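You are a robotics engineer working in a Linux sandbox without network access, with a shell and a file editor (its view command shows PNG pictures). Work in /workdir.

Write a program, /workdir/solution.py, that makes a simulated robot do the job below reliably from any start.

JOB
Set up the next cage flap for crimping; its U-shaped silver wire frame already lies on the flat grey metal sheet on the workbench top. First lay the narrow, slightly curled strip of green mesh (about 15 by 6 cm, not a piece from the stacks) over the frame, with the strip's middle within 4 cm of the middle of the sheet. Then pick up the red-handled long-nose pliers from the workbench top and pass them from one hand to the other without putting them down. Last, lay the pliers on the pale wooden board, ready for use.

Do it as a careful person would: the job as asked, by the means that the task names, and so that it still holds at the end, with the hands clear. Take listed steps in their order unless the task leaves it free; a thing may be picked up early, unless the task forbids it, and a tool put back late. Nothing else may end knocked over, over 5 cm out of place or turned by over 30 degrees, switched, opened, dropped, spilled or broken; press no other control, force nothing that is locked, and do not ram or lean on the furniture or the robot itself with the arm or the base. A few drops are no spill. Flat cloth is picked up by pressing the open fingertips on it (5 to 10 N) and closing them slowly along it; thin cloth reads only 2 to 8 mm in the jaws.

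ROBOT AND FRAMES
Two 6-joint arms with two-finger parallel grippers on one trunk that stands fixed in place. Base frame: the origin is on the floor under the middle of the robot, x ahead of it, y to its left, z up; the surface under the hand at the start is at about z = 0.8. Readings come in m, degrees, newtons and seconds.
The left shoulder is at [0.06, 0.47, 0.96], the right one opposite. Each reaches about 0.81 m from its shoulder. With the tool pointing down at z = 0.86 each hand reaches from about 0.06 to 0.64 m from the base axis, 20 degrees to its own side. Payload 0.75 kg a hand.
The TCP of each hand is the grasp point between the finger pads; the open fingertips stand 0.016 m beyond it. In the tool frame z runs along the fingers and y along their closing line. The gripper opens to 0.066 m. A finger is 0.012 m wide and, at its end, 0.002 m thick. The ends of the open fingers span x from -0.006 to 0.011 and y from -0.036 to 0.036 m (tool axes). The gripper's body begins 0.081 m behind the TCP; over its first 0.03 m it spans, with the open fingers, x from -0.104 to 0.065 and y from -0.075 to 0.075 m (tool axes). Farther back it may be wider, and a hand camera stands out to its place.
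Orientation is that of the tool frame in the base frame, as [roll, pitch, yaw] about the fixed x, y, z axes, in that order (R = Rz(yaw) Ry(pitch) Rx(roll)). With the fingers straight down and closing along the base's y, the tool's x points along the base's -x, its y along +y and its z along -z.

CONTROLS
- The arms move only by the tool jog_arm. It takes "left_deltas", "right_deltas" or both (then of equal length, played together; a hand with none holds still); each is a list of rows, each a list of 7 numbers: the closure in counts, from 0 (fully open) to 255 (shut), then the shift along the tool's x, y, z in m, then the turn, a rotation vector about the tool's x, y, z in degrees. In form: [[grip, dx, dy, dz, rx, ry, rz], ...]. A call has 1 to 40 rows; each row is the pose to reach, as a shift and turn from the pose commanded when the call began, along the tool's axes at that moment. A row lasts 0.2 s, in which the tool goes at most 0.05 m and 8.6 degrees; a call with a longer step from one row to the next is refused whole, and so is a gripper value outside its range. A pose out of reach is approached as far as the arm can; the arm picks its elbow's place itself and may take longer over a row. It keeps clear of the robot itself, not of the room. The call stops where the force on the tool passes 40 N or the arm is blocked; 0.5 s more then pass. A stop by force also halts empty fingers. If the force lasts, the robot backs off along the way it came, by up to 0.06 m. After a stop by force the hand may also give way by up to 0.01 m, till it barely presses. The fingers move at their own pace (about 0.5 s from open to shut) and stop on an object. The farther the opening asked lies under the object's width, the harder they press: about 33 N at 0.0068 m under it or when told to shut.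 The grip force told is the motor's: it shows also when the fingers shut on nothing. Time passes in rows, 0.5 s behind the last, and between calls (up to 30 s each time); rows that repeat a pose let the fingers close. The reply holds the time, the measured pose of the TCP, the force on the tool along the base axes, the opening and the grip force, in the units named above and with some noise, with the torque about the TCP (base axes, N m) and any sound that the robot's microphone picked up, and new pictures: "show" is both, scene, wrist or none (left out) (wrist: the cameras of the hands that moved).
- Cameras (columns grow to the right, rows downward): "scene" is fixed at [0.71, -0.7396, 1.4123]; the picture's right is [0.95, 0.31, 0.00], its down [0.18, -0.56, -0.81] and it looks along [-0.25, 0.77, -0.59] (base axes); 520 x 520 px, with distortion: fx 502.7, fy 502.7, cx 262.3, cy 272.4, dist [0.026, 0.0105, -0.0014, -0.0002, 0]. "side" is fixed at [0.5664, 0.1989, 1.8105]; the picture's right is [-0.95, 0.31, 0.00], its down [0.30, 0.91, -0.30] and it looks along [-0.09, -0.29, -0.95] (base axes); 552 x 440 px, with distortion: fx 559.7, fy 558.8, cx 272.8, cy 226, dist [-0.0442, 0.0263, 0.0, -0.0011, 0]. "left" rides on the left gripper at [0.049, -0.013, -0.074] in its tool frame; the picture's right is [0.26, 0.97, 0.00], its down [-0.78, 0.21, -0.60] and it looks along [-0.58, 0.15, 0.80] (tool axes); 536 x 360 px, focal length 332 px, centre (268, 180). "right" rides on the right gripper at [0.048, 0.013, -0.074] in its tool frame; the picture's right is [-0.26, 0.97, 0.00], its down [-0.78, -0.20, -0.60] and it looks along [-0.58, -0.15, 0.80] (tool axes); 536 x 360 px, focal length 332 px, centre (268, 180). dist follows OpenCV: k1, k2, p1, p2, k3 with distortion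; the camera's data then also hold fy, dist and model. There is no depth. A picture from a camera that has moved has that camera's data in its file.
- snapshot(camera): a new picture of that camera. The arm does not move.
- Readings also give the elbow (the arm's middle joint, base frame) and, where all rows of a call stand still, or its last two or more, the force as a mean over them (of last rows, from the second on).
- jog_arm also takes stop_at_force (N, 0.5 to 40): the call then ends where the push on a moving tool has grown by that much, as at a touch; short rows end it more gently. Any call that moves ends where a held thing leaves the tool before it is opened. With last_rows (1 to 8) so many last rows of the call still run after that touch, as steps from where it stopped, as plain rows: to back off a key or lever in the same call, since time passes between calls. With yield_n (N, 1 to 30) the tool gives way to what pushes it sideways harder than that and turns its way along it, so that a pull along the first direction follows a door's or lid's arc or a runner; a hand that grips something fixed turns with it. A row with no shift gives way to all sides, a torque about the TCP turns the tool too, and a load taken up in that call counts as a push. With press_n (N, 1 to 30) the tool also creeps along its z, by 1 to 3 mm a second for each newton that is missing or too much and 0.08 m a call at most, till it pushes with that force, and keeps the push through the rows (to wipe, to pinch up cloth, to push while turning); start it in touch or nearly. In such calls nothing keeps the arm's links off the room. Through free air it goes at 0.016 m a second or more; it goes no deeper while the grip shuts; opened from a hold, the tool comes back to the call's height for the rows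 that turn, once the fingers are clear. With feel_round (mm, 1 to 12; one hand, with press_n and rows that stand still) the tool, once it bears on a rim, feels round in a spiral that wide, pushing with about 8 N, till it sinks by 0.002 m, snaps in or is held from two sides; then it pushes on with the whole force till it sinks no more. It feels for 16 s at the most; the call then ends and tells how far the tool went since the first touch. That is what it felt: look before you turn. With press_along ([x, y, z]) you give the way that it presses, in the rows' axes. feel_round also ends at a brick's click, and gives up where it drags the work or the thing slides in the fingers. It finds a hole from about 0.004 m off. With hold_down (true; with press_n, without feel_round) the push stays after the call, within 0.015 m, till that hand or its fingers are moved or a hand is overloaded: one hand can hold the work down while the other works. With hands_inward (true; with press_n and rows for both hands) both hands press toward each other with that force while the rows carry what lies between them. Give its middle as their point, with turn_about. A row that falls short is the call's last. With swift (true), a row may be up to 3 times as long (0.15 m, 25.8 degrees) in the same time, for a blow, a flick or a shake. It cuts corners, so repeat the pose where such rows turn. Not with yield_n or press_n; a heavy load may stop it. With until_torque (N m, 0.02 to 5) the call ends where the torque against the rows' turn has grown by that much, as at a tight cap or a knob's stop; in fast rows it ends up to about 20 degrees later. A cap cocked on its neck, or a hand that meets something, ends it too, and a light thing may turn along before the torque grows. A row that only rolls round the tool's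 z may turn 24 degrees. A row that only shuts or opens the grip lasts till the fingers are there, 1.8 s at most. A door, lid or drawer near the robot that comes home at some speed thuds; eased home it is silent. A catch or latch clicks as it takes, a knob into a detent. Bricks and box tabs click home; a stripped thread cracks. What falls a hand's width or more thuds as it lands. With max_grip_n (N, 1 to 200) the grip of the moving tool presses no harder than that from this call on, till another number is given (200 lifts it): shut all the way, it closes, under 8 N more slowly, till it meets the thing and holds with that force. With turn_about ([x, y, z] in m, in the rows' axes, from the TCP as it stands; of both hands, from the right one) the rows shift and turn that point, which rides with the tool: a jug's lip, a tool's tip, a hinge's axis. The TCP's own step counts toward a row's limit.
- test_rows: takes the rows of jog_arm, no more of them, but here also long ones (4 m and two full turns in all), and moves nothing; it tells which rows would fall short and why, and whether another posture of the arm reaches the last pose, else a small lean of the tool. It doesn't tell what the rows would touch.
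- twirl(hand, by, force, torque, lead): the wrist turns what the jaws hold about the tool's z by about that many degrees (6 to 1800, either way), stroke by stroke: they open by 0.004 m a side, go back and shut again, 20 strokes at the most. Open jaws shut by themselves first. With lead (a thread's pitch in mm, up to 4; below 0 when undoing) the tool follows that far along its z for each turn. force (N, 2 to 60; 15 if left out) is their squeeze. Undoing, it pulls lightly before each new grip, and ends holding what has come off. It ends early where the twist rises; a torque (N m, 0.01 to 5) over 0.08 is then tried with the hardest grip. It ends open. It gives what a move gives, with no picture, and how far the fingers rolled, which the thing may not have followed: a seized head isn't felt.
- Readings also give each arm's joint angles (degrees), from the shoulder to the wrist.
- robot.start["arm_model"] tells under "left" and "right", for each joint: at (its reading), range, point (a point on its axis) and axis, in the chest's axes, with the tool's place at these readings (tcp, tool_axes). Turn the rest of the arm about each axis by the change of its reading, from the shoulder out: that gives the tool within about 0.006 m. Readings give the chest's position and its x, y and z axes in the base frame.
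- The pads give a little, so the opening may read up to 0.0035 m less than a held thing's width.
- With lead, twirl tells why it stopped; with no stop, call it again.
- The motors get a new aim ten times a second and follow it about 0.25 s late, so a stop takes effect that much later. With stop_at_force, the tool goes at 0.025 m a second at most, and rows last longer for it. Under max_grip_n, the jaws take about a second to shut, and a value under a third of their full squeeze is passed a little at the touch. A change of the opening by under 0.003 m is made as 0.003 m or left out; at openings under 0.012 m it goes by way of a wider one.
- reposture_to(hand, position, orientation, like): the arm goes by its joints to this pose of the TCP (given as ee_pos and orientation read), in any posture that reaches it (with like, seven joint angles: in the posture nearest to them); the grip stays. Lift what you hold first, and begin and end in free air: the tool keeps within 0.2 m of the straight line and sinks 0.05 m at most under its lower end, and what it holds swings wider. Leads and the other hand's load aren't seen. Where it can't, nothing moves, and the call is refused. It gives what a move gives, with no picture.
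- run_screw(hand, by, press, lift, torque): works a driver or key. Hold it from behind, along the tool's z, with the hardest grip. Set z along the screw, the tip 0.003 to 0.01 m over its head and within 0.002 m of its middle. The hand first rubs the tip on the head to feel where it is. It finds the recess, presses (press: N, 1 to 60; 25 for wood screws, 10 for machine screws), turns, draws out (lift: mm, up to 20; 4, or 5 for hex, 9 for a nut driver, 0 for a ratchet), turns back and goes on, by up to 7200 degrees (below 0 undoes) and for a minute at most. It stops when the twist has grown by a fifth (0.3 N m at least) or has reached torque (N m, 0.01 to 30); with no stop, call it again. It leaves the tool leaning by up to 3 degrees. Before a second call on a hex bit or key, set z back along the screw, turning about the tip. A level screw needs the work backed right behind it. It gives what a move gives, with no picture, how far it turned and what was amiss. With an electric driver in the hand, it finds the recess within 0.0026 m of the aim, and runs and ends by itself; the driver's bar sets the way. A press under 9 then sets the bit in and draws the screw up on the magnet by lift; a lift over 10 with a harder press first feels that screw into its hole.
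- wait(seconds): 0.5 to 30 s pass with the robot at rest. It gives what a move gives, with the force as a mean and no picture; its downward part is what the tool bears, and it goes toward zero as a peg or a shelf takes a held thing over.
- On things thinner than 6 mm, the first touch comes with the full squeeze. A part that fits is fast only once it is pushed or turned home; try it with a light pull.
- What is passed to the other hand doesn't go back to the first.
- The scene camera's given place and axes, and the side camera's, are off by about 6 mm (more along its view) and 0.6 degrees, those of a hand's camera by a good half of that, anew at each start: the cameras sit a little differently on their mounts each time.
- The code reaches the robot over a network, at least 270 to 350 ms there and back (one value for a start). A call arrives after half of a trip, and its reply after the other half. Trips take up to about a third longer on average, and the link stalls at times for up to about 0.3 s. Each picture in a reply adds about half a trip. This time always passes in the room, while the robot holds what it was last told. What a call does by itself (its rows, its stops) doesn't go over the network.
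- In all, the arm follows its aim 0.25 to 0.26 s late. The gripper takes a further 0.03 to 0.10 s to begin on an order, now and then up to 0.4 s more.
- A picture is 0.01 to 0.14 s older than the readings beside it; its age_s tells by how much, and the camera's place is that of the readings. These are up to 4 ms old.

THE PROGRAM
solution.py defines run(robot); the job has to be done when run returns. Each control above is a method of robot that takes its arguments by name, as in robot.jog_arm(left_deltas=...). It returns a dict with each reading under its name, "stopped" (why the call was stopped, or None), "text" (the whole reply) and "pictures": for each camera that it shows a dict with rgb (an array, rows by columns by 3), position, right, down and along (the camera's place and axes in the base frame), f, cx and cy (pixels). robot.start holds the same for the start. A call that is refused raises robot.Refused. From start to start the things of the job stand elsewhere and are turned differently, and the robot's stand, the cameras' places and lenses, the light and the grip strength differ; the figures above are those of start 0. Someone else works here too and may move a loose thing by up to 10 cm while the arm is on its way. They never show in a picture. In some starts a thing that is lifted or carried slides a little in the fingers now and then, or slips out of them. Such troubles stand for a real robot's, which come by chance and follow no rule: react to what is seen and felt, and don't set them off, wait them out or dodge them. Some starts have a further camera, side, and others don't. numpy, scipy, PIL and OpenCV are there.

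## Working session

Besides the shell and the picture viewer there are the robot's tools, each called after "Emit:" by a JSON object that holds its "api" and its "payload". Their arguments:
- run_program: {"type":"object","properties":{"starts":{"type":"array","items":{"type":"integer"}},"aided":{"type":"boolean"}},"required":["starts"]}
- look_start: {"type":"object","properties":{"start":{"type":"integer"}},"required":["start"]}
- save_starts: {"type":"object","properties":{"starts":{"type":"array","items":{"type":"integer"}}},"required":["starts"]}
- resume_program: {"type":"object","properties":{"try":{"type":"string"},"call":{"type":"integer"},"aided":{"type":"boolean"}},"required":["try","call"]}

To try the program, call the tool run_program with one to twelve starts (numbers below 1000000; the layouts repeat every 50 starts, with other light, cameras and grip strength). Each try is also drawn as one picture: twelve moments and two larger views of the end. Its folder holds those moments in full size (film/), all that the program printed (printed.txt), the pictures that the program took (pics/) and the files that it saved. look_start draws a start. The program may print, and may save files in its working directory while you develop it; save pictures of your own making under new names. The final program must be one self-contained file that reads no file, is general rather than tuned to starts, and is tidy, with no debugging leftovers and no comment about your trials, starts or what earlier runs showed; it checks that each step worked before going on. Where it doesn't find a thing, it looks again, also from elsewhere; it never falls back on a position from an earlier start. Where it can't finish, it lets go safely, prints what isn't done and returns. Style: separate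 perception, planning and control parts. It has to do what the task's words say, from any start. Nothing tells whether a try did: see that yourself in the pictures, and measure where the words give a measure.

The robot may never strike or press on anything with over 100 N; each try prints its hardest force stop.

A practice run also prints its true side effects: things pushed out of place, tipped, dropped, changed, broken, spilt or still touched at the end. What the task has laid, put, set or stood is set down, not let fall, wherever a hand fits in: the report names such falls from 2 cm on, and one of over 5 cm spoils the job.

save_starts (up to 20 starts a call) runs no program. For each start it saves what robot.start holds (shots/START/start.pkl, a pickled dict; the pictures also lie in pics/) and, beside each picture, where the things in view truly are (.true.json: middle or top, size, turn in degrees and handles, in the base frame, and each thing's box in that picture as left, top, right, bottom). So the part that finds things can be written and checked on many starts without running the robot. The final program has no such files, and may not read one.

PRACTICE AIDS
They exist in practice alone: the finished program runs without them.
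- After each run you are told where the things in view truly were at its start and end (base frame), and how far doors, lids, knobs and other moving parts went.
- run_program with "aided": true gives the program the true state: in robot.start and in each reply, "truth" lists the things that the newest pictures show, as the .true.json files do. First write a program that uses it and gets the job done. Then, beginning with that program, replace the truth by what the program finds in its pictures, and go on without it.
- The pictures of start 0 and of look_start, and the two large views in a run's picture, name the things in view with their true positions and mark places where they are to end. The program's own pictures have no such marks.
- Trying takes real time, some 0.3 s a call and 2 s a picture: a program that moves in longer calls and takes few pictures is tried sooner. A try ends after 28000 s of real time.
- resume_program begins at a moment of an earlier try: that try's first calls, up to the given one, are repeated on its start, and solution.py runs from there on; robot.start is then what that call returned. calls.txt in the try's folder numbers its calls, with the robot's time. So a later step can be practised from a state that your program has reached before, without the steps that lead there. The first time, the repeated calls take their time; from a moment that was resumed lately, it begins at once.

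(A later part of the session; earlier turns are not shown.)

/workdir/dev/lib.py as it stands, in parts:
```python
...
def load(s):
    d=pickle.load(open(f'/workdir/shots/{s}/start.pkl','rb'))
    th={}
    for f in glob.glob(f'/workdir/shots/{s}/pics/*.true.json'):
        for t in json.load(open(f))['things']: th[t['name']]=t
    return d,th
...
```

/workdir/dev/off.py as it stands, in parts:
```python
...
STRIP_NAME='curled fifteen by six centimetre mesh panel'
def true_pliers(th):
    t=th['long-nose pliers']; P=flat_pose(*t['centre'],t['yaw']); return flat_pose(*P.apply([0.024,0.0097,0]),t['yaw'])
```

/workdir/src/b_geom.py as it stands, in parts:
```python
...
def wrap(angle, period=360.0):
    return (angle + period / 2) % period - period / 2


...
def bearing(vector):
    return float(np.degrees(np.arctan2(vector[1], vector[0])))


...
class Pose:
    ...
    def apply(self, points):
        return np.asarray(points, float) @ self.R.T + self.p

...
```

```bash
cd /workdir; cat src/c_calib.py src/d_see.py
```

```text
# ======================================================================================
# Perception: where the hands and cameras truly are, from the seams between the planks
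# ======================================================================================

PLANK_WIDTH = 0.10
FULL_OPENING = 0.066
TIP_OUTLINE = np.array([[0.0107, 0.0344, 0.0073], [0.0078, 0.034, 0.016], [-0.0028, 0.034, 0.016],
                        [-0.0045, 0.034, 0.0052]])


def bench_grid(x_range, y_range, step, z=BENCH_Z):
    """Points of a level grid: rows run along x, columns along y."""
    step_x, step_y = np.broadcast_to(step, 2)
    x, y = np.meshgrid(np.arange(*x_range, step_x), np.arange(*y_range, step_y), indexing="ij")
    return np.stack([x, y, np.full_like(x, z)], axis=-1)


def seam_points(view):
    """Bench points that lie on a thin pale line with wood on both sides."""
    x, y, z = view.pose.p
    if z - BENCH_Z > 0.45:
        grid = bench_grid((0.2, 0.9), (-0.5, 0.5), (0.002, 0.001))
    else:
        span = np.clip(3.5 * (z - BENCH_Z), 0.3, 0.6)
        grid = bench_grid((x - span, x + span), (y - span, y + span), (0.002, 0.001))
    side = 6
    seen = view.sample(np.ones(view.rgb.shape[:2], np.float32), grid) > 0.99
    seen = cv2.erode(seen.astype(np.uint8), np.ones((3, 2 * side + 5), np.uint8)) > 0
    top = cv2.GaussianBlur(view.sample(view.rgb, grid).astype(np.float32), (0, 0), 1.0)
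    log = np.log(top + 8)
    green, warmth = log[..., 1], log[..., 0] - log[..., 2]
    ridge = green - np.maximum(np.roll(green, side, 1), np.roll(green, -side, 1))
    wooden = np.minimum(np.roll(warmth, side, 1), np.roll(warmth, -side, 1)) > 0.12
    crest = (green >= np.roll(green, 1, 1)) & (green > np.roll(green, -1, 1))
    i, j = np.nonzero(seen & wooden & crest & (ridge > 0.15) & (warmth > 0.03))
    offsets = np.arange(-side, side + 1)
    profile = top[i[:, None], np.clip(j[:, None] + offsets, 0, top.shape[1] - 1), 1]
    base = np.maximum(profile[:, :1], profile[:, -1:])
    weight = np.clip(profile - 0.7 * base - 0.3 * profile[:, side:side + 1], 0, None)
    return grid[i, j, :2] + np.outer(0.001 * (weight @ offsets) / (weight.sum(1) + 1e-9), [0, 1])


def find_seams(view):
    """Each seam in the picture, best first, as the camera's rays to two points of it."""
    points, seams = seam_points(view), []
    while len(points) >= 20 and len(seams) < 10:
        x, y = points[:, 0] - view.pose.p[0], points[:, 1] - view.pose.p[1]
        votes, line = 0, None
        for slope in np.arange(-0.3, 0.3, 0.005):
            counts = np.bincount(np.round((y - slope * x + 3.0) / 0.001).astype(int))
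            counts = np.convolve(counts, np.ones(3), "same")
            if counts.max() > votes:
                votes, line = counts.max(), (slope, counts.argmax() * 0.001 - 3.0)
        if votes < 20:
            break
        for width in (0.002, 0.0015):
            miss = np.abs(y - np.polyval(line, x))
            line = np.polyfit(x[miss < width], y[miss < width], 1)
        ends = np.percentile(x[miss < width], [10, 90])
        rays = np.c_[ends, np.polyval(line, ends), [BENCH_Z - view.pose.p[2]] * 2] @ view.pose.R
        seams.append(rays / np.linalg.norm(rays, axis=1, keepdims=True))
        points = points[miss > 0.008]
    return seams


def tip_outline(side):
    """Outline of a fully open finger's end in the tool frame; side is the sign of its y."""
    return TIP_OUTLINE * [1, side, 1]


def find_tip(shade, outline):
    """By how many pixels a fingertip lies off its expected outline, in a picture of log brightness."""
    reach, total = 28, 0.0
    shifts = np.mgrid[-reach:reach:0.5, -reach:reach:0.5].astype(np.float32)
    for a, b in zip(outline[:-1], outline[1:]):
        normal = np.array([b[1] - a[1], a[0] - b[0]]) / np.linalg.norm(b - a)
        normal *= np.sign(normal @ (a + b - 2 * outline.mean(axis=0)))
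        edge = sum(side * cv2.remap(shade, shifts[1] + np.float32(u), shifts[0] + np.float32(v), cv2.INTER_LINEAR)
                   for side in (1, -1) for u, v in np.linspace(a, b, 10)[1:-1] + 1.2 * side * normal)
        total = total + np.sqrt(np.maximum(edge / 8, 0))
    row, column = np.unravel_index(np.argmax(total), total.shape)
    return shifts[::-1, row, column] if total[row, column] > 1.2 else None


class Calibration:
    """Estimates each arm's joint offsets, sag and camera seat from the seams and the fingertips.

    The seams run along x, one plank apart. The state holds where one of them lies and, for each
    hand, six joint offsets, six sag factors, and a turn and a shift of the camera in the tool frame.
    """

    HAND_SPREAD = np.r_[1.2, 1.2, 1.2, 3.0, 3.0, 3.0, 0.0, 0.7, 1.5, 1.5, 1.5, 0.0,
                        [0.4] * 3, [0.0035] * 3] + 1e-6
    HAND_JITTER = np.r_[[0.15] * 3, [0.0006] * 3]
    FIXED_JITTER = np.r_[[0.7] * 3, [0.008] * 3]
    RAY_NOISE = 0.002
    TIP_NOISE = 0.8

    def __init__(self, start, models):
        self.models = models
        self.mounts = {}
        for hand in HANDS:
            read = Pose(np.array(start[f"{hand}_ee_pos"]), Rotation.from_euler(
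                "xyz", start[f"{hand}_orientation"], degrees=True).as_matrix())
            self.mounts[hand] = read.inverse() @ View(start["pictures"][hand]).pose
        self.slots = {"left": slice(1, 19), "right": slice(19, 37)}
        self.spread = np.r_[1.0, self.HAND_SPREAD, self.HAND_SPREAD]
        self.state = np.zeros(37)
        self.covariance = np.diag(self.spread ** 2)
        self.shots, self.tips = [], []

    def offsets(self, hand, angles):
        """True minus read joint angles, and each joint's lever for the hand's weight."""
        tool, axes, points = self.models[hand].chain(angles)
        levers = np.sum(np.cross(tool.p - points, -UP) * axes, axis=1)
        own = self.state[self.slots[hand]]
        return own[:6] + own[6:12] * levers, levers

    def tool(self, hand, angles):
        return self.models[hand].pose(angles + self.offsets(hand, angles)[0])

    def mount(self, hand):
        own, given = self.state[self.slots[hand]], self.mounts[hand]
        return Pose(given.p + own[15:18], rot(own[12:15]) @ given.R)

    def camera(self, hand, angles):
        """The camera's pose, and how its turn and its shift from the seams depend on the state."""
        offsets, levers = self.offsets(hand, angles)
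        tool, axes, points = self.models[hand].chain(angles + offsets)
        pose = tool @ self.mount(hand)
        joints = np.vstack([axes.T, np.radians(np.cross(axes, pose.p - points)).T])
        jacobian = np.zeros((6, len(self.state)))
        jacobian[4, 0] = -1.0
        jacobian[:, self.slots[hand]] = np.hstack([joints, joints * levers, np.kron(np.eye(2), tool.R)])
        return pose, jacobian

    def misses(self, pose, seams):
        """Angles (rad) by which rays miss their seams, and their slopes in the camera's turn and shift."""
        values, slopes = [], []
        for rays, index in seams:
            to_seam = np.array([0.0, self.state[0] + index * PLANK_WIDTH - pose.p[1], BENCH_Z - pose.p[2]])
            normal = np.cross([1.0, 0.0, 0.0], to_seam) / np.linalg.norm(to_seam)
            for ray in rays @ pose.R.T:
                values.append(normal @ ray)
                slopes.append(np.r_[np.radians(np.cross(ray, normal)),
                                    normal * (to_seam @ ray) / (to_seam @ to_seam)])
        return np.array(values), np.array(slopes)

    def adjust(self, pose, doubt, seams):
        """The likeliest camera pose for these numbered seams, and its chi-square."""
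        change, moved, cost = np.zeros(6), pose, 0.0
        for _ in range(3 if seams else 0):
            values, slopes = self.misses(moved, seams)
            surprise = slopes @ change - values
            noise = slopes @ doubt @ slopes.T + self.RAY_NOISE ** 2 * np.eye(len(values))
            weighted = np.linalg.solve(noise, surprise)
            change, cost = doubt @ slopes.T @ weighted, surprise @ weighted
            moved = Pose(pose.p + change[3:], rot(change[:3]) @ pose.R)
        return moved, cost

    @staticmethod
    def seam_y(pose, rays):
        directions = rays @ pose.R.T
        return np.mean(pose.p[1] + directions[:, 1] * (BENCH_Z - pose.p[2]) / directions[:, 2])

    def number(self, pose, doubt, found):
        """Give the found lines their seam numbers and drop those that are no seams."""
        best_score, best = 0.0, []
        for skip, slip in itertools.product((0, 1), (0, -1, 1)):
            taken, moved, cost = [], pose, 0.0
            for rays in found[skip:]:
                index = round((self.seam_y(moved, rays) - self.state[0]) / PLANK_WIDTH)
                trial = taken + [(rays, index + (0 if taken else slip))]
                trial_pose, trial_cost = self.adjust(pose, doubt, trial)
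                if trial_cost < cost + 14:
                    taken, moved, cost = trial, trial_pose, trial_cost
            if 15 * len(taken) - cost > best_score:
                best_score, best = 15 * len(taken) - cost, taken
        return best

    def tip_miss(self, hand, picture, point, pixel):
        """By how much a point of the tool misses its pixel, and how that depends on the state."""
        mount, design = self.mount(hand), np.zeros((2, len(self.state)))
        miss = View(picture, mount).project(point) - pixel
        for k, step in enumerate(1e-5 * np.eye(6)):
            moved = View(picture, Pose(mount.p + step[3:], rot(step[:3]) @ mount.R))
            design[:, self.slots[hand].start + 12 + k] = (moved.project(point) - pixel - miss) / 1e-5
        return miss, design

    def refit(self):
        for _ in range(2):
            normal = np.diag(self.spread ** -2.0)
            pull = -normal @ self.state
            for hand, angles, seams in self.shots:
                pose, jacobian = self.camera(hand, angles)
                values, slopes = self.misses(pose, seams)
                noise = (slopes * self.HAND_JITTER ** 2) @ slopes.T + self.RAY_NOISE ** 2 * np.eye(len(values))
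                design = slopes @ jacobian
                normal += design.T @ np.linalg.solve(noise, design)
                pull -= design.T @ np.linalg.solve(noise, values)
            for hand, picture, point, pixel in self.tips:
                miss, design = self.tip_miss(hand, picture, point, pixel)
                normal += design.T @ design / self.TIP_NOISE ** 2
                pull -= design.T @ miss / self.TIP_NOISE ** 2
            self.covariance = np.linalg.inv(normal)
            self.state += self.covariance @ pull

    def learn(self, hand, angles, picture):
        """Take in a hand camera's picture, made with the hand free in the air."""
        pose, jacobian = self.camera(hand, angles)
        found = find_seams(View(picture, pose))
        if found and not self.shots:
            self.state[0] = self.seam_y(pose, found[0])
        doubt = jacobian @ self.covariance @ jacobian.T + np.diag(self.HAND_JITTER ** 2)
        seams = self.number(pose, doubt, found)
        if seams:
            self.shots.append((hand, angles, seams))
            self.refit()

    def learn_tips(self, hand, pictures):
        """Take in where the open fingertips are; the mean of several pictures blurs all else away."""
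        shade = np.mean([np.log(p["rgb"].mean(axis=2, dtype=np.float32) + 8) for p in pictures], axis=0)
        shade = cv2.GaussianBlur(shade, (0, 0), 0.8)
        for _ in range(2):
            view = View(pictures[0], self.mount(hand))
            self.tips = [tip for tip in self.tips if tip[0] != hand]
            for side in (1, -1):
                shift = find_tip(shade, view.project(tip_outline(side)))
                middle = tip_outline(side)[1:3].mean(axis=0)
                if shift is not None:
                    self.tips.append((hand, pictures[0], middle, view.project(middle) + shift))
            self.refit()

    def fixed_view(self, picture):
        """A fixed camera's view, its pose set right by the seams."""
        view, doubt = View(picture), np.diag(self.FIXED_JITTER ** 2)
        if not self.shots:
            return view
        seams = self.number(view.pose, doubt, find_seams(view))
        return View(picture, self.adjust(view.pose, doubt, seams)[0])


FINGER = np.array([[x, y, 0.017] for x in (-0.004, 0.010) for y in (0.0, 0.004)]
                  + [[x, y, -0.05] for x in (-0.018, 0.027) for y in (0.0, 0.035)])


class HandView(View):
    """A hand camera's view, placed by the calibration as it stands."""

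    def __init__(self, picture, calibration, hand, angles, opening):
        super().__init__(picture, calibration.camera(hand, angles)[0])
        self.tool, self.opening = calibration.tool(hand, angles), opening
```

```bash
cd /workdir; cat src/f_rig.py; cat dev/mk.sh dev/log.py dev/off.py
```

```text
# ======================================================================================
# Control: moving the arms and using the cameras
# ======================================================================================

class Trouble(Exception):
    """A step did not work out; the message tells what was seen or felt."""


class Arm:
    """Moves one hand to true poses, making up for its joint offsets and its friction.

    A joint trails its aim by a lag that depends on the way it last turned. The lags start from
    typical values and are measured anew whenever the hand settles in free air.
    """

    TYPICAL_LAG = np.array([[0.1, -0.3, 0.0, 0.15, 0.15, 0.15], [-0.15, -2.5, -0.7, -0.2, -0.25, -0.25]])
    LAG_GAP = np.array([[0.2, 1.5, 0.4, 0.3, 0.3, 0.3], [0.35, 2.6, 1.0, 1.1, 0.65, 0.55]])
    DEAD_BAND = np.array([0.06, 0.08, 0.12, 0.25, 0.2, 0.3])

    def __init__(self, rig, hand):
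        self.rig, self.hand = rig, hand
        self.model = rig.calibration.models[hand]
        self.closure = 0
        self.lose_track()

    @property
    def angles(self):
        return self.model.from_readings(self.rig.reply[f"{self.hand}_joint angles"])

    @property
    def pose(self):
        return self.rig.calibration.tool(self.hand, self.angles)

    @property
    def width(self):
        return self.rig.reply[f"{self.hand}_width"]

    def angles_for(self, pose):
        true = self.model.solve(pose)
        return true - self.rig.calibration.offsets(self.hand, true)[0]

    def lose_track(self):
        """After a stop the robot's commanded pose is not known; take it to be where the arm is."""
        self.aim, self.rising = self.angles, np.ones(6, bool)
        self.lag, self.in_step = self.TYPICAL_LAG.copy(), False

    def get_in_step(self):
        """Give the robot an absolute pose, so that its commanded pose is known again."""
        aim = self.angles
        pose = self.model.pose(aim)
        try:
            self.rig.call("reposture_to", hand=self.hand, position=pose.p.tolist(),
                          orientation=Rotation.from_matrix(pose.R).as_euler("xyz", degrees=True).tolist(),
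                          like=self.model.to_readings(aim).tolist())
            self.aim = aim
        except self.rig.robot.Refused:
            pass
        self.in_step = True

    def send(self, aims, **options):
        """Command these joint aims, as rows of tool poses."""
        poses, last = [], self.aim
        for aim in aims:
            before, after = self.model.pose(last), self.model.pose(aim)
            parts = int(max(np.linalg.norm(after.p - before.p) / 0.04,
                            np.linalg.norm(rotvec(after.R @ before.R.T)) / 7.0)) + 1
            poses += [last + (aim - last) * k / parts for k in range(1, parts + 1)]
            last = aim
        for first in range(0, len(poses), 40):
            origin = self.model.pose(self.aim).inverse()
            steps = [origin @ self.model.pose(aim) for aim in poses[first:first + 40]]
            rows = [[self.closure, *step.p.tolist(), *rotvec(step.R).tolist()] for step in steps]
            reply = self.rig.call("jog_arm", **{f"{self.hand}_deltas": rows}, **options)
            self.aim = poses[first:first + 40][-1]
            if reply["stopped"]:
                self.lose_track()
                raise Trouble(f"the {self.hand} hand was stopped: {reply['stopped']}")

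    def follow(self, path):
        """Take the joints through these read angles."""
        at, aim, aims = self.angles, self.aim, []
        for angles in path:
            moves = np.abs(angles - at) > self.DEAD_BAND
            self.rising = np.where(moves, angles > at, self.rising)
            at = np.where(moves, angles, at)
            aim = np.where(moves, angles + np.where(self.rising, *self.lag), aim)
            aim[2] = max(aim[2], 3.0)
            aims.append(aim)
        self.send(aims)

    def swing(self, pose, pace=1.0):
        """Go to a pose through free air, all joints turning evenly."""
        if not self.in_step:
            self.get_in_step()
        start, goal = self.angles, self.angles_for(pose)
        steps = int(max(np.linalg.norm(pose.p - self.pose.p) / 0.03, np.abs(goal - start).max() / 6.0) / pace) + 2
        shares = np.linspace(0, 1, steps + 1)[1:]
        self.follow([start + (goal - start) * (share + share ** 2 * (3 - 2 * share)) / 2 for share in shares])
        self.note_lag()

    def line(self, pose, step=0.015):
        """Go to a pose in a straight line, by this much a row."""
        start = self.pose
        steps = int(max(np.linalg.norm(pose.p - start.p) / step,
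                        np.linalg.norm(rotvec(pose.R @ start.R.T)) / (300 * step))) + 1
        self.follow([self.angles_for(start.toward(pose, k / steps)) for k in range(1, steps + 1)])

    def note_lag(self):
        typical = np.where(self.rising, *self.TYPICAL_LAG)
        lag = np.clip(self.aim - self.angles, typical - 2.5, typical + 2.5)
        gap = np.clip(np.where(self.rising, lag - self.lag[1], self.lag[0] - lag), *self.LAG_GAP)
        self.lag = np.where(self.rising, [lag, lag - gap], [lag + gap, lag])

    def settle(self, pose, tolerance=0.0015, tries=4):
        """Correct the hand, which is near this pose and free in the air, until it is there."""
        for _ in range(tries):
            self.note_lag()
            here = self.pose
            if np.linalg.norm(here.p - pose.p) < tolerance and np.linalg.norm(rotvec(here.R @ pose.R.T)) < 1.2:
                return
            self.follow([self.angles_for(pose)])

    def open_to(self, width, rows=1):
        self.closure = int(round(255 * (1 - np.clip(width / FULL_OPENING, 0, 1))))
        self.send([self.aim] * rows)

    def squeeze(self, force):
        """Shut the fingers with this force; tells how wide the thing between them is."""
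        self.closure = 255
        self.send([self.aim] * 4, max_grip_n=force)
        return self.width

    def look(self, free=True):
        """The hand camera's view; with the hand free in the air it also improves the calibration."""
        picture = self.rig.robot.snapshot(camera=self.hand)["pictures"][self.hand]
        return self.view_of(picture, free)

    def view_of(self, picture, free=True):
        if free:
            self.rig.calibration.learn(self.hand, self.angles, picture)
        return HandView(picture, self.rig.calibration, self.hand, self.angles, self.width)


class Rig:
    """The robot with its newest readings, its calibration and its two arms."""

    def __init__(self, robot):
        self.robot, self.reply = robot, robot.start
        self.calibration = Calibration(robot.start, {hand: ArmModel(robot.start, hand) for hand in HANDS})
        self.arms = {hand: Arm(self, hand) for hand in HANDS}
        self.fixed_poses = {}

    def call(self, control, **arguments):
        self.reply = getattr(self.robot, control)(**arguments)
        return self.reply

    def fixed_views(self):
        """New views from the cameras that stand in the room."""
        views = []
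        for name in self.robot.start["pictures"]:
            if name not in HANDS:
                picture = self.robot.snapshot(camera=name)["pictures"][name]
                if name not in self.fixed_poses:
                    self.fixed_poses[name] = self.calibration.fixed_view(picture).pose
                views.append(View(picture, self.fixed_poses[name]))
        return views
#!/bin/bash
# usage: mk.sh experiment.py  (parts a..f + log + experiment)
cd /workdir; cat src/[a-f]_*.py dev/log.py $1 > solution.py; python3 -m py_compile solution.py


# ---- development logging ----
import pickle
np.set_printoptions(suppress=True,linewidth=200,precision=1)
class Logged:
    def __init__(s,robot):
        s._r=robot; s.start=robot.start; s.Refused=robot.Refused; s.log=[('start',{},robot.start)]
    def __getattr__(s,name):
        def f(**kw):
            r=getattr(s._r,name)(**kw); s.log.append((name,kw,r))
            odd=[l for l in r['text'].split('\n') if l!='taken' and not l.startswith(('left_','right_','time_s','chest','left joints allow','right joints allow'))]
            if odd: print('   !',len(s.log)-1,name,odd)
            return r
        return f
    def save(s): pickle.dump(s.log,open('log.pkl','wb'))
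def err(arm,pose,tag=''):
    h=arm.pose; print(f'{tag:10s}',arm.hand[0],'err',(h.p-pose.p)*1e3,rotvec(h.R@pose.R.T),'F',arm.rig.reply[arm.hand+'_ft_force'],'w',arm.width)
def truth(r,name): return [t for t in r['truth'] if t['name']==name][0]
STRIP_NAME='curled fifteen by six centimetre mesh panel'
def true_pliers(r):
    t=truth(r,'long-nose pliers'); P=flat_pose(*t['centre'],t['yaw']); return flat_pose(*P.apply([0.024,0.0097,0]),t['yaw'])
def survey(rig,robot):
    L,R=rig.arms['left'],rig.arms['right']
    for a in(L,R): a.view_of(robot.start['pictures'][a.hand])
    def go(a,x,y,z,yaw,tilt=0):
        P=Pose(np.array([x,y,z]),tool_axes(yaw,tilt)); a.swing(P); 
        return a.look()
    go(R,0.27,-0.25,1.08,0,-10)
    go(L,0.30,0.30,1.05,-90,-5); go(L,0.40,0.10,1.0,60); go(L,0.52,0.15,0.98,-40,25); go(L,0.22,0.18,1.08,0,-10);go(L,0.22,0.40,1.08,0,0)
    rig.fixed_views()
    go(R,0.24,-0.03,1.0,0,-10); go(R,0.37,-0.15,1.0,90,-10); go(R,0.38,-0.1,1.0,-70); go(R,0.54,-0.14,0.98,35,25)
def site(P,u,toward_nose,tilt,depth=0.006):
    Rt=tool_axes(0 if toward_nose else 180,tilt)
    corner=Rt@np.array([0.010,0,0.016])
    pad=Rt@np.array([0.005,0,0.011])
    return P@Pose(np.array([u-pad[0],0,-depth-corner[2]]),Rt)
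def tpl(rig):
    r=rig.robot.snapshot(camera='side'); t=[t for t in r.get('truth',[]) if t['name']=='long-nose pliers']
    return r,(t[0] if t else None)
def hsite(P,u,toward_nose,tilt,depth):
    v=np.interp(-u,[0.025,0.06,0.085],[0.0115,0.019,0.021]); sl=np.interp(-u,[0.045,0.06,0.075,0.09],[12,8,4,0])
    return site(P@flat_pose(u,-v,0,sl),0,toward_nose,tilt,depth)
import pickle,sys,time,glob,json
sys.path.insert(0,'/workdir/dev'); import lib
exec(''.join(open(f).read() for f in sorted(glob.glob('/workdir/src/[a-e]_*.py'))))
np.set_printoptions(suppress=True,linewidth=200,precision=1)
def replay(run,upto=None,tips=True):
    log=pickle.load(open(f'/workdir/runs/{run}/log.pkl','rb'));st=log[0][2]
    M={h:ArmModel(st,h) for h in HANDS};C=Calibration(st,M);last=st;sh=[]
    for i,(n,kw,r) in enumerate(log):
        if 'left_ee_pos' in r: last=r
        for c,p in r['pictures'].items():
            if c in HANDS:
                q=M[c].from_readings(last[c+'_joint angles'])
                if upto is None or i<=upto: C.learn(c,q,p)
                sh.append((i,c,p,q,last[c+'_width']))
            else: sh.append((i,c,p,None,None))
    if tips:
        for h in HANDS: C.learn_tips(h,[p for i,c,p,q,w in sh if c==h and i<=24])
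    fx={}
    V=[]
    for i,c,p,q,w in sh:
        if c in HANDS: v=HandView(p,C,c,q,w)
        else:
            if c not in fx: fx[c]=C.fixed_view(p).pose
            v=View(p,fx[c])
        v.i,v.cam=i,c;V.append(v)
    s=int(run.split('start')[1])%50
    th=lib.load(s)[1] if s<40 else {}
    return log,C,V,th
STRIP_NAME='curled fifteen by six centimetre mesh panel'
def true_pliers(th):
    t=th['long-nose pliers']; P=flat_pose(*t['centre'],t['yaw']); return flat_pose(*P.apply([0.024,0.0097,0]),t['yaw'])
```

```bash
cd /workdir; cat dev/lib.py dev/sheet.py dev/e5.py dev/e10.py dev/an13.py dev/an12.py; ls runs; cat shots/3/pics/000_scene.true.json 2>/dev/null | head -c 3000; ls shots/3 shots/3/pics
```

```text
import json,glob,pickle,numpy as np,cv2
def load(s):
    d=pickle.load(open(f'/workdir/shots/{s}/start.pkl','rb'))
    th={}
    for f in glob.glob(f'/workdir/shots/{s}/pics/*.true.json'):
        for t in json.load(open(f))['things']: th[t['name']]=t
    return d,th
def K(p): return np.array([[p['f'],0,p['cx']],[0,p.get('fy',p['f']),p['cy']],[0,0,1.]])
def Rc(p):
    M=np.array([p['right'],p['down'],p['along']],float).T
    u,_,v=np.linalg.svd(M); return u@v
def proj(p,X):
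    X=np.asarray(X,float).reshape(-1,3)
    c=(X-np.array(p['position']))@Rc(p)
    return cv2.projectPoints(c,np.zeros(3),np.zeros(3),K(p),np.array(p.get('dist',np.zeros(5)),float))[0].reshape(-1,2)
def rect(t,z=None,n=1):
    a=np.radians(t['yaw']);u=np.array([np.cos(a),np.sin(a),0]);v=np.array([-np.sin(a),np.cos(a),0])
    c=np.array(t['centre'],float); c[2]=t['foot_top_z'][1] if z is None else z
    P=[c+u*i*t['size'][0]/2+v*j*t['size'][1]/2 for i,j in((1,1),(1,-1),(-1,-1),(-1,1))]
    return np.array([P[i]+(P[(i+1)%4]-P[i])*k/n for i in range(4) for k in range(n)])
def ortho(p,x0,x1,y0,y1,res,z=0.8):
    xs=np.arange(x1,x0,-res);ys=np.arange(y1,y0,-res)
    X,Y=np.meshgrid(xs,ys,indexing='ij')
    uv=proj(p,np.stack([X,Y,np.full_like(X,z)],-1)).reshape(X.shape+(2,)).astype(np.float32)
    return cv2.remap(p['rgb'],uv[...,0],uv[...,1],cv2.INTER_CUBIC)
def save(n,im): cv2.imwrite(n,np.ascontiguousarray(im[...,::-1]) if im.ndim==3 else im)
def grid(ims,w):
    h=max(i.shape[0] for i in ims);W=max(i.shape[1] for i in ims)
    o=[]
    for i in ims:
        if i.ndim==2: i=np.dstack([i]*3)
        c=np.zeros((h,W,3),np.uint8);c[:i.shape[0],:i.shape[1]]=i;o.append(c)
    while len(o)%w: o.append(np.zeros_like(o[0]))
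    return np.vstack([np.hstack(o[i:i+w]) for i in range(0,len(o),w)])
import sys,pickle; sys.path.insert(0,'/workdir/dev'); import lib,cv2,numpy as np
run=sys.argv[1]; sel=eval(sys.argv[2]); w=int(sys.argv[3]) if len(sys.argv)>3 else 3
log=pickle.load(open(f'/workdir/runs/{run}/log.pkl','rb'))
P=[(i,c,p['rgb']) for i,(n,kw,r) in enumerate(log) for c,p in r['pictures'].items()]
if len(sys.argv)>4: P=[p for p in P if p[1] in sys.argv[4]]
print(len(P),[(i,c[:2]) for i,c,_ in P])
ims=[]
for k in (sel if not isinstance(sel,slice) else range(len(P))[sel]):
    i,c,im=P[k]; im=im.copy(); cv2.putText(im,f'{i} {c}',(5,18),0,0.6,(255,255,0),2); ims.append(im)
lib.save('/workdir/m1.png',lib.grid(ims,w))
def run(robot):
    robot=Logged(robot); rig=Rig(robot)
    try:
        L,R=rig.arms['left'],rig.arms['right']
        survey(rig,robot)
        t=truth(robot.start,STRIP_NAME); yaw=45+wrap(t['yaw']-45,180);c=np.array(t['centre'])
        sheet=np.array(truth(robot.start,'zinc sheet')['centre'])
        tilt=0
        while R.model.slack(Pose(np.r_[c[:2],0.86],tool_axes(yaw,tilt)))<0.02: tilt+=5
        print('yaw',yaw,'tilt',tilt)
        for z,back in((0.95,0.06),(0.88,0.03),(0.84,0)):
            P=Pose(np.r_[c[:2],z]-back*heading(yaw),tool_axes(yaw,tilt))
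            R.swing(P); R.settle(P); err(R,P,'settled'); R.look()
        G=P.at_height(0.820)
        R.line(G,0.005); err(R,G,'down'); R.look(False)
        print('w',R.squeeze(6),rig.reply['right_finger_force']); R.look(False)
        U=G.at_height(0.87); R.line(U,0.01); err(R,U,'up'); R.look(False); rig.fixed_views()
        T=Pose(np.r_[sheet[:2],0.86],tool_axes(20,0)); R.swing(T); R.settle(T); err(R,T,'over'); R.look(False)
        D=T.at_height(0.825); R.line(D,0.005); err(R,D,'down'); R.look(False)
        R.open_to(0.066,2); R.look(False); R.line(T.at_height(0.92),0.01); R.look(); rig.fixed_views()
    finally:
        robot.save()
def hsite(P,u,toward_nose,tilt,depth):
    v=np.interp(-u,[0.025,0.06,0.085],[0.0115,0.019,0.021]); sl=np.degrees(np.arctan(0.21 if u>-0.062 else 0.06))
    return site(P@flat_pose(u,-v,0,sl),0,toward_nose,tilt,depth)
def tp(rig,tag):
    r,k=tpl(rig); print(tag,k and (k['centre'],k['yaw'],k.get('tilt')),rig.reply['left_width'],rig.reply['right_width'],rig.reply['left_finger_force'],rig.reply['right_finger_force']); return r
def run(robot):
    robot=Logged(robot); rig=Rig(robot)
    try:
        L,R=rig.arms['left'],rig.arms['right']
        survey(rig,robot)
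        P=true_pliers(robot.start)
        nose_out=abs(P.yaw)<90; G,T=R,L; sg=1
        T.swing(Pose(np.array([0.25,0.33*sg,1.05]),tool_axes(0,0)))
        uG,uT=(-0.087,-0.042) if nose_out else (-0.042,-0.087)
        tg=45 if nose_out else 50
        g=hsite(P,uG,nose_out,tg,0.007); hold=P.inverse()@g
        hd=bearing(g.R[:,2]); V=Pose(g.p-0.07*heading(hd)+0.12*UP,tool_axes(hd,15)); G.swing(V); G.look(); G.open_to(0.026)
        for dz in(0.08,0.03):
            A=g.shifted(dz*UP); G.swing(A); G.settle(A); G.look()
        G.line(g.shifted(-0.002*UP),0.005); err(G,g,'down'); G.look(False)
        print('w',G.squeeze(200)); G.look(False); tp(rig,'gripped')
        U=g.shifted(0.05*UP); G.line(U,0.01); err(G,U,'up'); G.look(False); tp(rig,'up')
        hd=90*sg
        Q=flat_pose(0.47,0.04*sg*(1 if nose_out else -1),0.86,hd if nose_out else hd+180)
        A=Q@hold; G.line(A,0.015); G.settle(A); err(G,A,'meet'); G.look(False); Q=true_pliers(tp(rig,'meet'))
        t=hsite(Q,uT,not nose_out,50,0.007); hold2=Q.inverse()@t; hd=bearing(t.R[:,2])
        V=Pose(t.p-0.15*heading(hd)+0.08*UP,tool_axes(hd,20)); T.swing(V); T.look(); T.open_to(0.026)
        for back,dz in((0.07,0.03),(0.03,0.005)):
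            A=t.shifted(-back*t.R[:,2]+dz*UP); T.swing(A); T.settle(A); err(T,A,'near'); T.look()
        for tilt in (50,45,40,35,30,25,20,10):
            k=hsite(Q,uT,not nose_out,tilt,0.007); st=T.model.pose(T.aim).inverse()@T.model.pose(T.angles_for(k))
            print(tilt,robot._r.test_rows(left_deltas=[[100,*st.p.tolist(),*rotvec(st.R).tolist()]])['text'][:250])
        T.line(t,0.005); T.settle(t); err(T,t,'take'); T.look(False); tp(rig,'before'); rig.fixed_views()
        print('w',T.squeeze(200)); T.look(False); tp(rig,'both')
        G.open_to(0.026,2); tp(rig,'opened'); A=G.pose.shifted(-0.06*G.pose.R[:,2]+0.02*UP); G.line(A,0.01); G.look(False); T.look(False); tp(rig,'passed')
        G.swing(Pose(np.array([0.25,-0.36*sg,1.05]),tool_axes(0,0)))
        b=truth(robot.start,'cage base board')
        B=flat_pose(*b['centre'][:2],0.822,-150+(180 if nose_out else 0)); B=B.shifted(0.024*B.R[:,0])
        A=(B@hold2); print('slack',T.model.slack(A),T.model.solve(A))
        U=A.shifted(0.04*UP); T.line(U,0.015); T.settle(U); T.look(False); tp(rig,'over')
        T.line(A.shifted(-0.003*UP),0.005); err(T,A,'lay'); tp(rig,'laid'); T.open_to(0.026,2); T.line(A.shifted(0.06*UP),0.01); T.look(); tp(rig,'end'); rig.fixed_views()
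    finally:
        robot.save()
exec(open('dev/off.py').read())
def fmask(v):
    m=np.ones(v.rgb.shape[:2],np.float32)
    if v.cam in HANDS:
        for s in(1,-1): cv2.fillConvexPoly(m,cv2.convexHull(np.round(v.project(v.tool.apply((FINGER+[0,v.opening/2,0])*[1,s,1]))).astype(np.int32)),0)
    return m
def ridge(v):
    l=np.log(cv2.GaussianBlur(v.rgb.astype(np.float32),(0,0),0.6)+8); teal=l[...,1]-l[...,0]
    k=np.ones((7,7),np.uint8)
    t=teal-cv2.morphologyEx(teal,cv2.MORPH_OPEN,k); d=cv2.morphologyEx(l[...,0],cv2.MORPH_CLOSE,k)-l[...,0]
    return t,d,teal
run=sys.argv[1]
log,C,V,th=replay(run,24); t=th[STRIP_NAME]; c=t['centre']
g=bench_grid((c[0]-0.13,c[0]+0.13),(c[1]-0.13,c[1]+0.13),0.0012,0.81)[::-1,::-1]; rows=[[],[],[],[]]
for v in V:
    if v.i>24 or (v.i==0 and v.cam not in HANDS): continue
    ok=v.sample(fmask(v),g)
    if ok[70:140,70:140].mean()<0.5: continue
    T,D,teal=ridge(v)
    rows[0].append(v.sample(v.rgb,g)); 
    for k,f in ((1,T*3),(2,D*2),(3,np.minimum(T*4,D*3))): rows[k].append(np.clip(v.sample(f,g)*ok*255,0,255).astype(np.uint8))
lib.save('m1.png',lib.grid(sum(rows,[]),len(rows[0])))
exec(open('dev/off.py').read())
np.set_printoptions(precision=2)
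def inrect(t,g,m):
    P=flat_pose(*t['centre'],t['yaw']).inverse().apply(g); return (abs(P[...,0])<t['size'][0]/2+m)&(abs(P[...,1])<t['size'][1]/2+m)
for run in ('007_start0','007_start13','012_start16'):
    log,C,V,th=replay(run,24)
    g=bench_grid((0.28,0.75),(-0.4,0.4),0.003); sh=inrect(th['zinc sheet'],g,-0.01); bd=inrect(th['cage base board'],g,-0.02); be=~inrect(th['zinc sheet'],g,0.02)&~inrect(th['cage base board'],g,0.02)
    for v in V:
        if v.i>24 or (v.i==0 and v.cam not in HANDS): continue
        m=np.ones(v.rgb.shape[:2],np.float32)
        if v.cam in HANDS:
            for s in(1,-1): cv2.fillConvexPoly(m,cv2.convexHull(np.round(v.project(v.tool.apply((FINGER+[0,0.033,0])*[1,s,1]))).astype(np.int32)),0)
        ok=v.sample(m,g)>0.99; l=np.log(v.sample(v.rgb,g).astype(np.float32)+8); f=np.stack([l[...,1],l[...,0]-l[...,1],l[...,1]-l[...,2]],-1)
        print(run[4:],v.i,v.cam[:2],*[np.median(f[ok&k],0) if (ok&k).sum()>100 else '[      -       ]' for k in(be,sh,bd)])
003_start1
004_start0
005_start3
006_start2
007_start0
007_start13
007_start23
007_start35
007_start7
007_start8
008_start13
008_start8
009_start21
009_start25
010_start25
011_start8
012_start16
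012_start21
013_start16
013_start21
014_start16
014_start21
015_start16
015_start21
016_start16
016_start21
017_start16
{"time_s": 0.0, "things": [{"name": "curled fifteen by six centimetre mesh panel", "centre": [0.357, -0.042, 0.807], "size": [0.146, 0.061, 0.014], "yaw": -129.0, "tilt": 0, "foot_top_z": [0.8, 0.814], "box": [241, 272, 328, 314]}, {"name": "zinc sheet", "centre": [0.41, -0.23, 0.801], "size": [0.185, 0.25, 0.002], "yaw": -90.0, "tilt": 0, "foot_top_z": [0.8, 0.802], "box": [140, 308, 342, 482]}, {"name": "long-nose pliers", "centre": [0.586, 0.032, 0.807], "size": [0.152, 0.034, 0.014], "yaw": -62.0, "tilt": 0, "foot_top_z": [0.799, 0.815], "box": [411, 291, 435, 367]}, {"name": "cage base board", "centre": [0.353, 0.192, 0.807], "size": [0.24, 0.14, 0.015], "yaw": 88.0, "tilt": 0, "foot_top_z": [0.8, 0.815], "box": [301, 174, 411, 271]}, {"name": "wire frame", "centre": [0.451, -0.209, 0.803], "size": [0.132, 0.258, 0.003], "yaw": -90.0, "tilt": 0, "foot_top_z": [0.802, 0.804], "box": [196, 336, 366, 420]}, {"name": "bottle cap", "centre": [0.589, -0.431, 0.995], "size": [0.033, 0.033, 0.013], "yaw": -70.0, "tilt": 0, "foot_top_z": [0.988, 1.001], "box": [232, 511, 269, 545]}, {"name": "water bottle", "centre": [0.589, -0.431, 0.899], "size": [0.062, 0.062, 0.198], "yaw": -70.0, "tilt": 0, "foot_top_z": [0.8, 0.998], "box": [222, 524, 281, 545]}, {"name": "long-nose pliers handle", "centre": [0.597, 0.061, 0.807], "moves": "turns", "axis": [0.0, -0.01, -1.0], "pivot": [0.606, 0.015, 0.807], "now": 0.0, "shut_open": [0.0, 30.0], "box": [423, 294, 443, 367]}, {"name": "finished mesh flap", "centre": [0.598, 0.294, 0.822], "size": [0.135, 0.259, 0.004], "yaw": 138.0, "tilt": 0, "foot_top_z": [0.82, 0.824], "box": [441, 213, 536, 271]}, {"name": "finished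 mesh flap", "centre": [0.597, 0.302, 0.829], "size": [0.129, 0.261, 0.004], "yaw": 138.0, "tilt": 0, "foot_top_z": [0.827, 0.831], "box": [442, 210, 536, 265]}, {"name": "finished mesh flap", "centre": [0.601, 0.296, 0.825], "size": [0.141, 0.259, 0.004], "yaw": 137.0, "tilt": 0, "foot_top_z": [0.824, 0.827], "box": [444, 211, 536, 271]}, {"name": "finished mesh flap", "centre": [0.602, 0.304, 0.836], "size": [0.132, 0.26, 0.004], "yaw": 139.0, "tilt": 0, "foot_top_z": [0.834, 0.838], "box": [448, 207, 536, 264]}, {"name": "finished mesh flap", "centre": [0.597, 0.306, 0.832], "size": [0.134, 0.26, 0.004], "yaw": 134.0, "tilt": 0, "foot_top_z": [0.831, 0.834], "box": [440, 206, 536, 260]}, {"name": "finished mesh flap", "centre": [0.594, 0.293, 0.812], "size": [0.133, 0.26, 0.004], "yaw": 136.0, "tilt": 0, "foot_top_z": [0.81, 0.814], "box": [434, 217, 536, 271]}, {"name": "finished mesh flap", "centre": [0.59, 0.299, 0.815], "size": [0.129, 0.26, 0.004], "yaw": 135.0, "tilt": 0, "foot_top_z": [0.813, 0.817], "box": [433, 215, 536, 266]}, {"name": "finished mesh flap", "centre": [0.592, 0.295, 0.808], "size": [0.129, 0.26, 0.004], "yaw": 137.0, "tilt": 0, "foot_top_z": [0.807, 0.81], "box": [434, 218, 536, 272]}]}shots/3:
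pics
start.pkl

shots/3/pics:
000_left.json
000_left.png
000_left.true.json
000_right.json
000_right.png
000_right.true.json
000_scene.json
000_scene.png
000_scene.true.json
000_side.json
000_side.png
000_side.true.json
```

View /workdir/start0/pics/000_side.png

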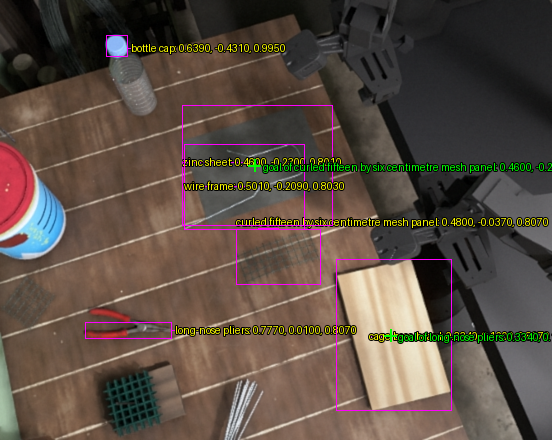

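View /workdir/start0/pics/000_scene.png

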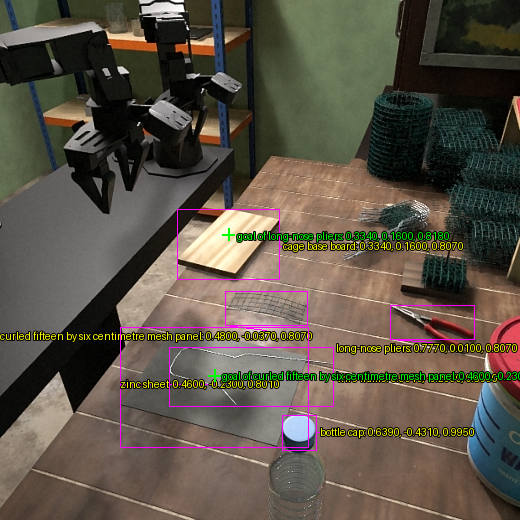

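```bash
cd /workdir; cat > dev/table.py <<'E'
exec(open('dev/off.py').read())
ims=[]
for s in range(40):
    d,th=lib.load(s)
    P=true_pliers(th); b=th['cage base board']; st=th[STRIP_NAME]; sh=th['zinc sheet']
    SL,SR=np.array([0.06,0.47]),np.array([0.06,-0.47])
    f=lambda u:(P.apply([u,0,0])[:2])
    print(f"{s:2d} sh{sh['centre'][0]:.2f},{sh['centre'][1]:.2f} strip {st['centre'][0]:.2f},{st['centre'][1]:5.2f},{st['yaw']:4.0f} board {b['centre'][0]:.2f},{b['centre'][1]:.2f},{b['yaw']:4.0f} pl {P.p[0]:.3f},{P.p[1]:6.3f},{P.yaw:4.0f}  L:",' '.join(f'{np.linalg.norm(f(u)-SL):.2f}' for u in(0.045,-0.043,-0.075)),f'{wrap(P.yaw-bearing(P.p[:2]-SL)):4.0f}',' R:',' '.join(f'{np.linalg.norm(f(u)-SR):.2f}' for u in(0.045,-0.043,-0.075)),f'{wrap(P.yaw-bearing(P.p[:2]-SR)):4.0f}', 'side' in d['pictures'])
E
python3 dev/table.py; python3 - <<'E'
import sys; sys.path.insert(0,'/workdir/dev'); import lib
import numpy as np
d,th=lib.load(0)
for k,t in th.items(): print(k,t['centre'],t.get('size'),t.get('yaw'))
E
```

```text
 0 sh0.46,-0.23 strip 0.48,-0.04,   1 board 0.33,0.16,  84 pl 0.751, 0.011, 156  L: 0.79 0.87 0.90 -170  R: 0.82 0.87 0.88  121 True
 1 sh0.41,-0.23 strip 0.37,-0.03, 165 board 0.31,0.22, -85 pl 0.676,-0.081,  68  L: 0.81 0.84 0.85  110  R: 0.77 0.69 0.67   36 True
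 2 sh0.41,-0.18 strip 0.33, 0.02,  56 board 0.35,0.28,  82 pl 0.630, 0.052,  68  L: 0.70 0.72 0.73  104  R: 0.81 0.73 0.71   26 True
 3 sh0.41,-0.23 strip 0.36,-0.04,-129 board 0.35,0.19,  88 pl 0.606, 0.015, -62  L: 0.75 0.67 0.64  -22  R: 0.72 0.74 0.75 -104 True
 4 sh0.41,-0.23 strip 0.32,-0.03,  64 board 0.35,0.19,  95 pl 0.594,-0.038,-178  L: 0.71 0.77 0.79 -134  R: 0.65 0.72 0.75  143 True
 5 sh0.41,-0.23 strip 0.35,-0.06, -39 board 0.29,0.15,  82 pl 0.552,-0.002,  75  L: 0.66 0.70 0.72  119  R: 0.72 0.64 0.62   31 True
 6 sh0.41,-0.18 strip 0.37,-0.02, 147 board 0.36,0.23, -86 pl 0.545, 0.050, 133  L: 0.60 0.68 0.72  174  R: 0.72 0.71 0.71   86 True
 7 sh0.46,-0.18 strip 0.34, 0.01,   7 board 0.40,0.23,  78 pl 0.645, 0.085,  99  L: 0.67 0.73 0.75  132  R: 0.83 0.78 0.77   55 True
 8 sh0.41,-0.18 strip 0.29,-0.02, 171 board 0.38,0.20,   0 pl 0.695, 0.065,-177  L: 0.72 0.79 0.81 -144  R: 0.79 0.86 0.89  143 True
 9 sh0.41,-0.23 strip 0.38,-0.06,  57 board 0.35,0.16,  96 pl 0.649,-0.030, 136  L: 0.73 0.82 0.85  176  R: 0.73 0.74 0.75   99 True
10 sh0.41,-0.23 strip 0.31,-0.04, 178 board 0.34,0.17, -74 pl 0.651, 0.016,   8  L: 0.78 0.72 0.70   46  R: 0.80 0.73 0.70  -31 True
11 sh0.41,-0.18 strip 0.39, 0.01, 122 board 0.35,0.24,  82 pl 0.698, 0.013, 129  L: 0.74 0.83 0.86  165  R: 0.80 0.80 0.81   92 True
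12 sh0.41,-0.23 strip 0.33,-0.02,-134 board 0.31,0.21,-118 pl 0.659,-0.106,-167  L: 0.81 0.86 0.87 -123  R: 0.66 0.74 0.77  162 True
13 sh0.41,-0.28 strip 0.31,-0.08,-164 board 0.38,0.10,   0 pl 0.696,-0.054,-151  L: 0.81 0.84 0.85 -111  R: 0.71 0.80 0.83  176 True
14 sh0.41,-0.18 strip 0.40,-0.05,   6 board 0.32,0.22,  73 pl 0.611, 0.019,-108  L: 0.73 0.70 0.69  -69  R: 0.70 0.77 0.80 -150 True
15 sh0.41,-0.23 strip 0.42,-0.02,   3 board 0.38,0.15,   0 pl 0.632,-0.052, 177  L: 0.74 0.81 0.83 -141  R: 0.67 0.74 0.77  141 True
16 sh0.46,-0.23 strip 0.38,-0.03, 145 board 0.43,0.15,   0 pl 0.561,-0.032,-135  L: 0.71 0.71 0.71  -90  R: 0.62 0.71 0.74 -176 True
17 sh0.46,-0.23 strip 0.36,-0.02,  34 board 0.43,0.15,   0 pl 0.721,-0.012,-153  L: 0.80 0.84 0.85 -117  R: 0.76 0.85 0.88  172 True
18 sh0.46,-0.18 strip 0.39,-0.01,  -8 board 0.34,0.26,  96 pl 0.582, 0.067,  81  L: 0.64 0.68 0.70  119  R: 0.79 0.71 0.69   35 True
19 sh0.41,-0.23 strip 0.35,-0.03, 163 board 0.38,0.15,   0 pl 0.683,-0.005,-151  L: 0.77 0.80 0.82 -114  R: 0.73 0.82 0.85  172 True
20 sh0.41,-0.18 strip 0.35, 0.01,  96 board 0.38,0.20,   0 pl 0.659,-0.028,   9  L: 0.81 0.75 0.73   49  R: 0.78 0.71 0.68  -27 True
21 sh0.41,-0.18 strip 0.37, 0.04,  94 board 0.38,0.20,   0 pl 0.555, 0.004,  25  L: 0.70 0.66 0.66   68  R: 0.73 0.64 0.61  -19 True
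22 sh0.46,-0.23 strip 0.43,-0.03, 106 board 0.35,0.20, -68 pl 0.717,-0.025,-139  L: 0.81 0.83 0.84 -102  R: 0.75 0.84 0.87 -173 True
23 sh0.41,-0.23 strip 0.26,-0.05,  93 board 0.32,0.16,  86 pl 0.652,-0.065,-172  L: 0.77 0.83 0.85 -130  R: 0.68 0.76 0.78  154 True
24 sh0.41,-0.23 strip 0.32,-0.07,-144 board 0.35,0.19, -97 pl 0.663,-0.025, -83  L: 0.81 0.75 0.73  -44  R: 0.73 0.77 0.79 -119 True
25 sh0.41,-0.28 strip 0.36,-0.06,  61 board 0.38,0.10,   0 pl 0.542,-0.054, 163  L: 0.67 0.75 0.78 -150  R: 0.61 0.66 0.68  122 True
26 sh0.41,-0.18 strip 0.36, 0.02, -76 board 0.31,0.29, -70 pl 0.545, 0.063,  11  L: 0.66 0.61 0.59   51  R: 0.76 0.69 0.66  -37 True
27 sh0.46,-0.23 strip 0.43,-0.05,  38 board 0.43,0.15,   0 pl 0.616,-0.075,-122  L: 0.79 0.77 0.77  -78  R: 0.64 0.72 0.75 -157 True
28 sh0.41,-0.23 strip 0.29,-0.03, -14 board 0.38,0.15,   0 pl 0.649,-0.073,-179  L: 0.77 0.83 0.86 -136  R: 0.67 0.75 0.77  147 True
29 sh0.46,-0.28 strip 0.38,-0.05,-147 board 0.43,0.10,   0 pl 0.743,-0.095,-175  L: 0.85 0.92 0.94 -135  R: 0.74 0.82 0.85  156 True
30 sh0.41,-0.23 strip 0.36,-0.01, 154 board 0.36,0.20,  95 pl 0.649,-0.132,-177  L: 0.81 0.87 0.89 -131  R: 0.64 0.72 0.75  153 True
31 sh0.41,-0.23 strip 0.29,-0.02,-114 board 0.38,0.15,   0 pl 0.588,-0.008, -92  L: 0.74 0.69 0.67  -50  R: 0.67 0.73 0.75 -133 True
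32 sh0.41,-0.23 strip 0.39,-0.04, 102 board 0.30,0.20, -91 pl 0.591, 0.072, 100  L: 0.63 0.70 0.72  137  R: 0.79 0.73 0.72   54 True
33 sh0.41,-0.23 strip 0.34,-0.01, 130 board 0.34,0.22, 103 pl 0.566,-0.076, -26  L: 0.79 0.70 0.67   21  R: 0.66 0.62 0.61  -64 True
34 sh0.41,-0.23 strip 0.34,-0.06,  22 board 0.33,0.16,  74 pl 0.650,-0.114, 134  L: 0.79 0.87 0.91  179  R: 0.68 0.70 0.71  103 True
35 sh0.41,-0.18 strip 0.49, 0.04,  88 board 0.31,0.24,-120 pl 0.626, 0.065, 172  L: 0.66 0.73 0.76 -152  R: 0.75 0.81 0.83  129 True
36 sh0.46,-0.23 strip 0.42,-0.06, -94 board 0.43,0.15,   0 pl 0.716,-0.041,-111  L: 0.85 0.82 0.81  -73  R: 0.75 0.82 0.85 -144 True
37 sh0.41,-0.28 strip 0.33,-0.12, -28 board 0.36,0.09, -89 pl 0.643,-0.099, -91  L: 0.85 0.79 0.77  -47  R: 0.67 0.72 0.74 -123 True
38 sh0.41,-0.18 strip 0.31,-0.01, 107 board 0.38,0.20,   0 pl 0.658,-0.068, 103  L: 0.77 0.84 0.87  145  R: 0.74 0.71 0.70   69 True
39 sh0.41,-0.23 strip 0.49,-0.07, -35 board 0.33,0.27,  70 pl 0.698,-0.006, -38  L: 0.84 0.75 0.72   -1  R: 0.80 0.78 0.77  -74 True
curled fifteen by six centimetre mesh panel [0.48, -0.037, 0.807] [0.146, 0.061, 0.014] 1.0
zinc sheet [0.46, -0.23, 0.801] [0.185, 0.25, 0.002] -90.0
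long-nose pliers [0.777, 0.01, 0.807] [0.152, 0.034, 0.014] 156.0
cage base board [0.334, 0.16, 0.807] [0.24, 0.14, 0.015] 84.0
wire frame [0.501, -0.209, 0.803] [0.132, 0.258, 0.003] -90.0
bottle cap [0.639, -0.431, 0.995] [0.033, 0.033, 0.013] -70.0
```

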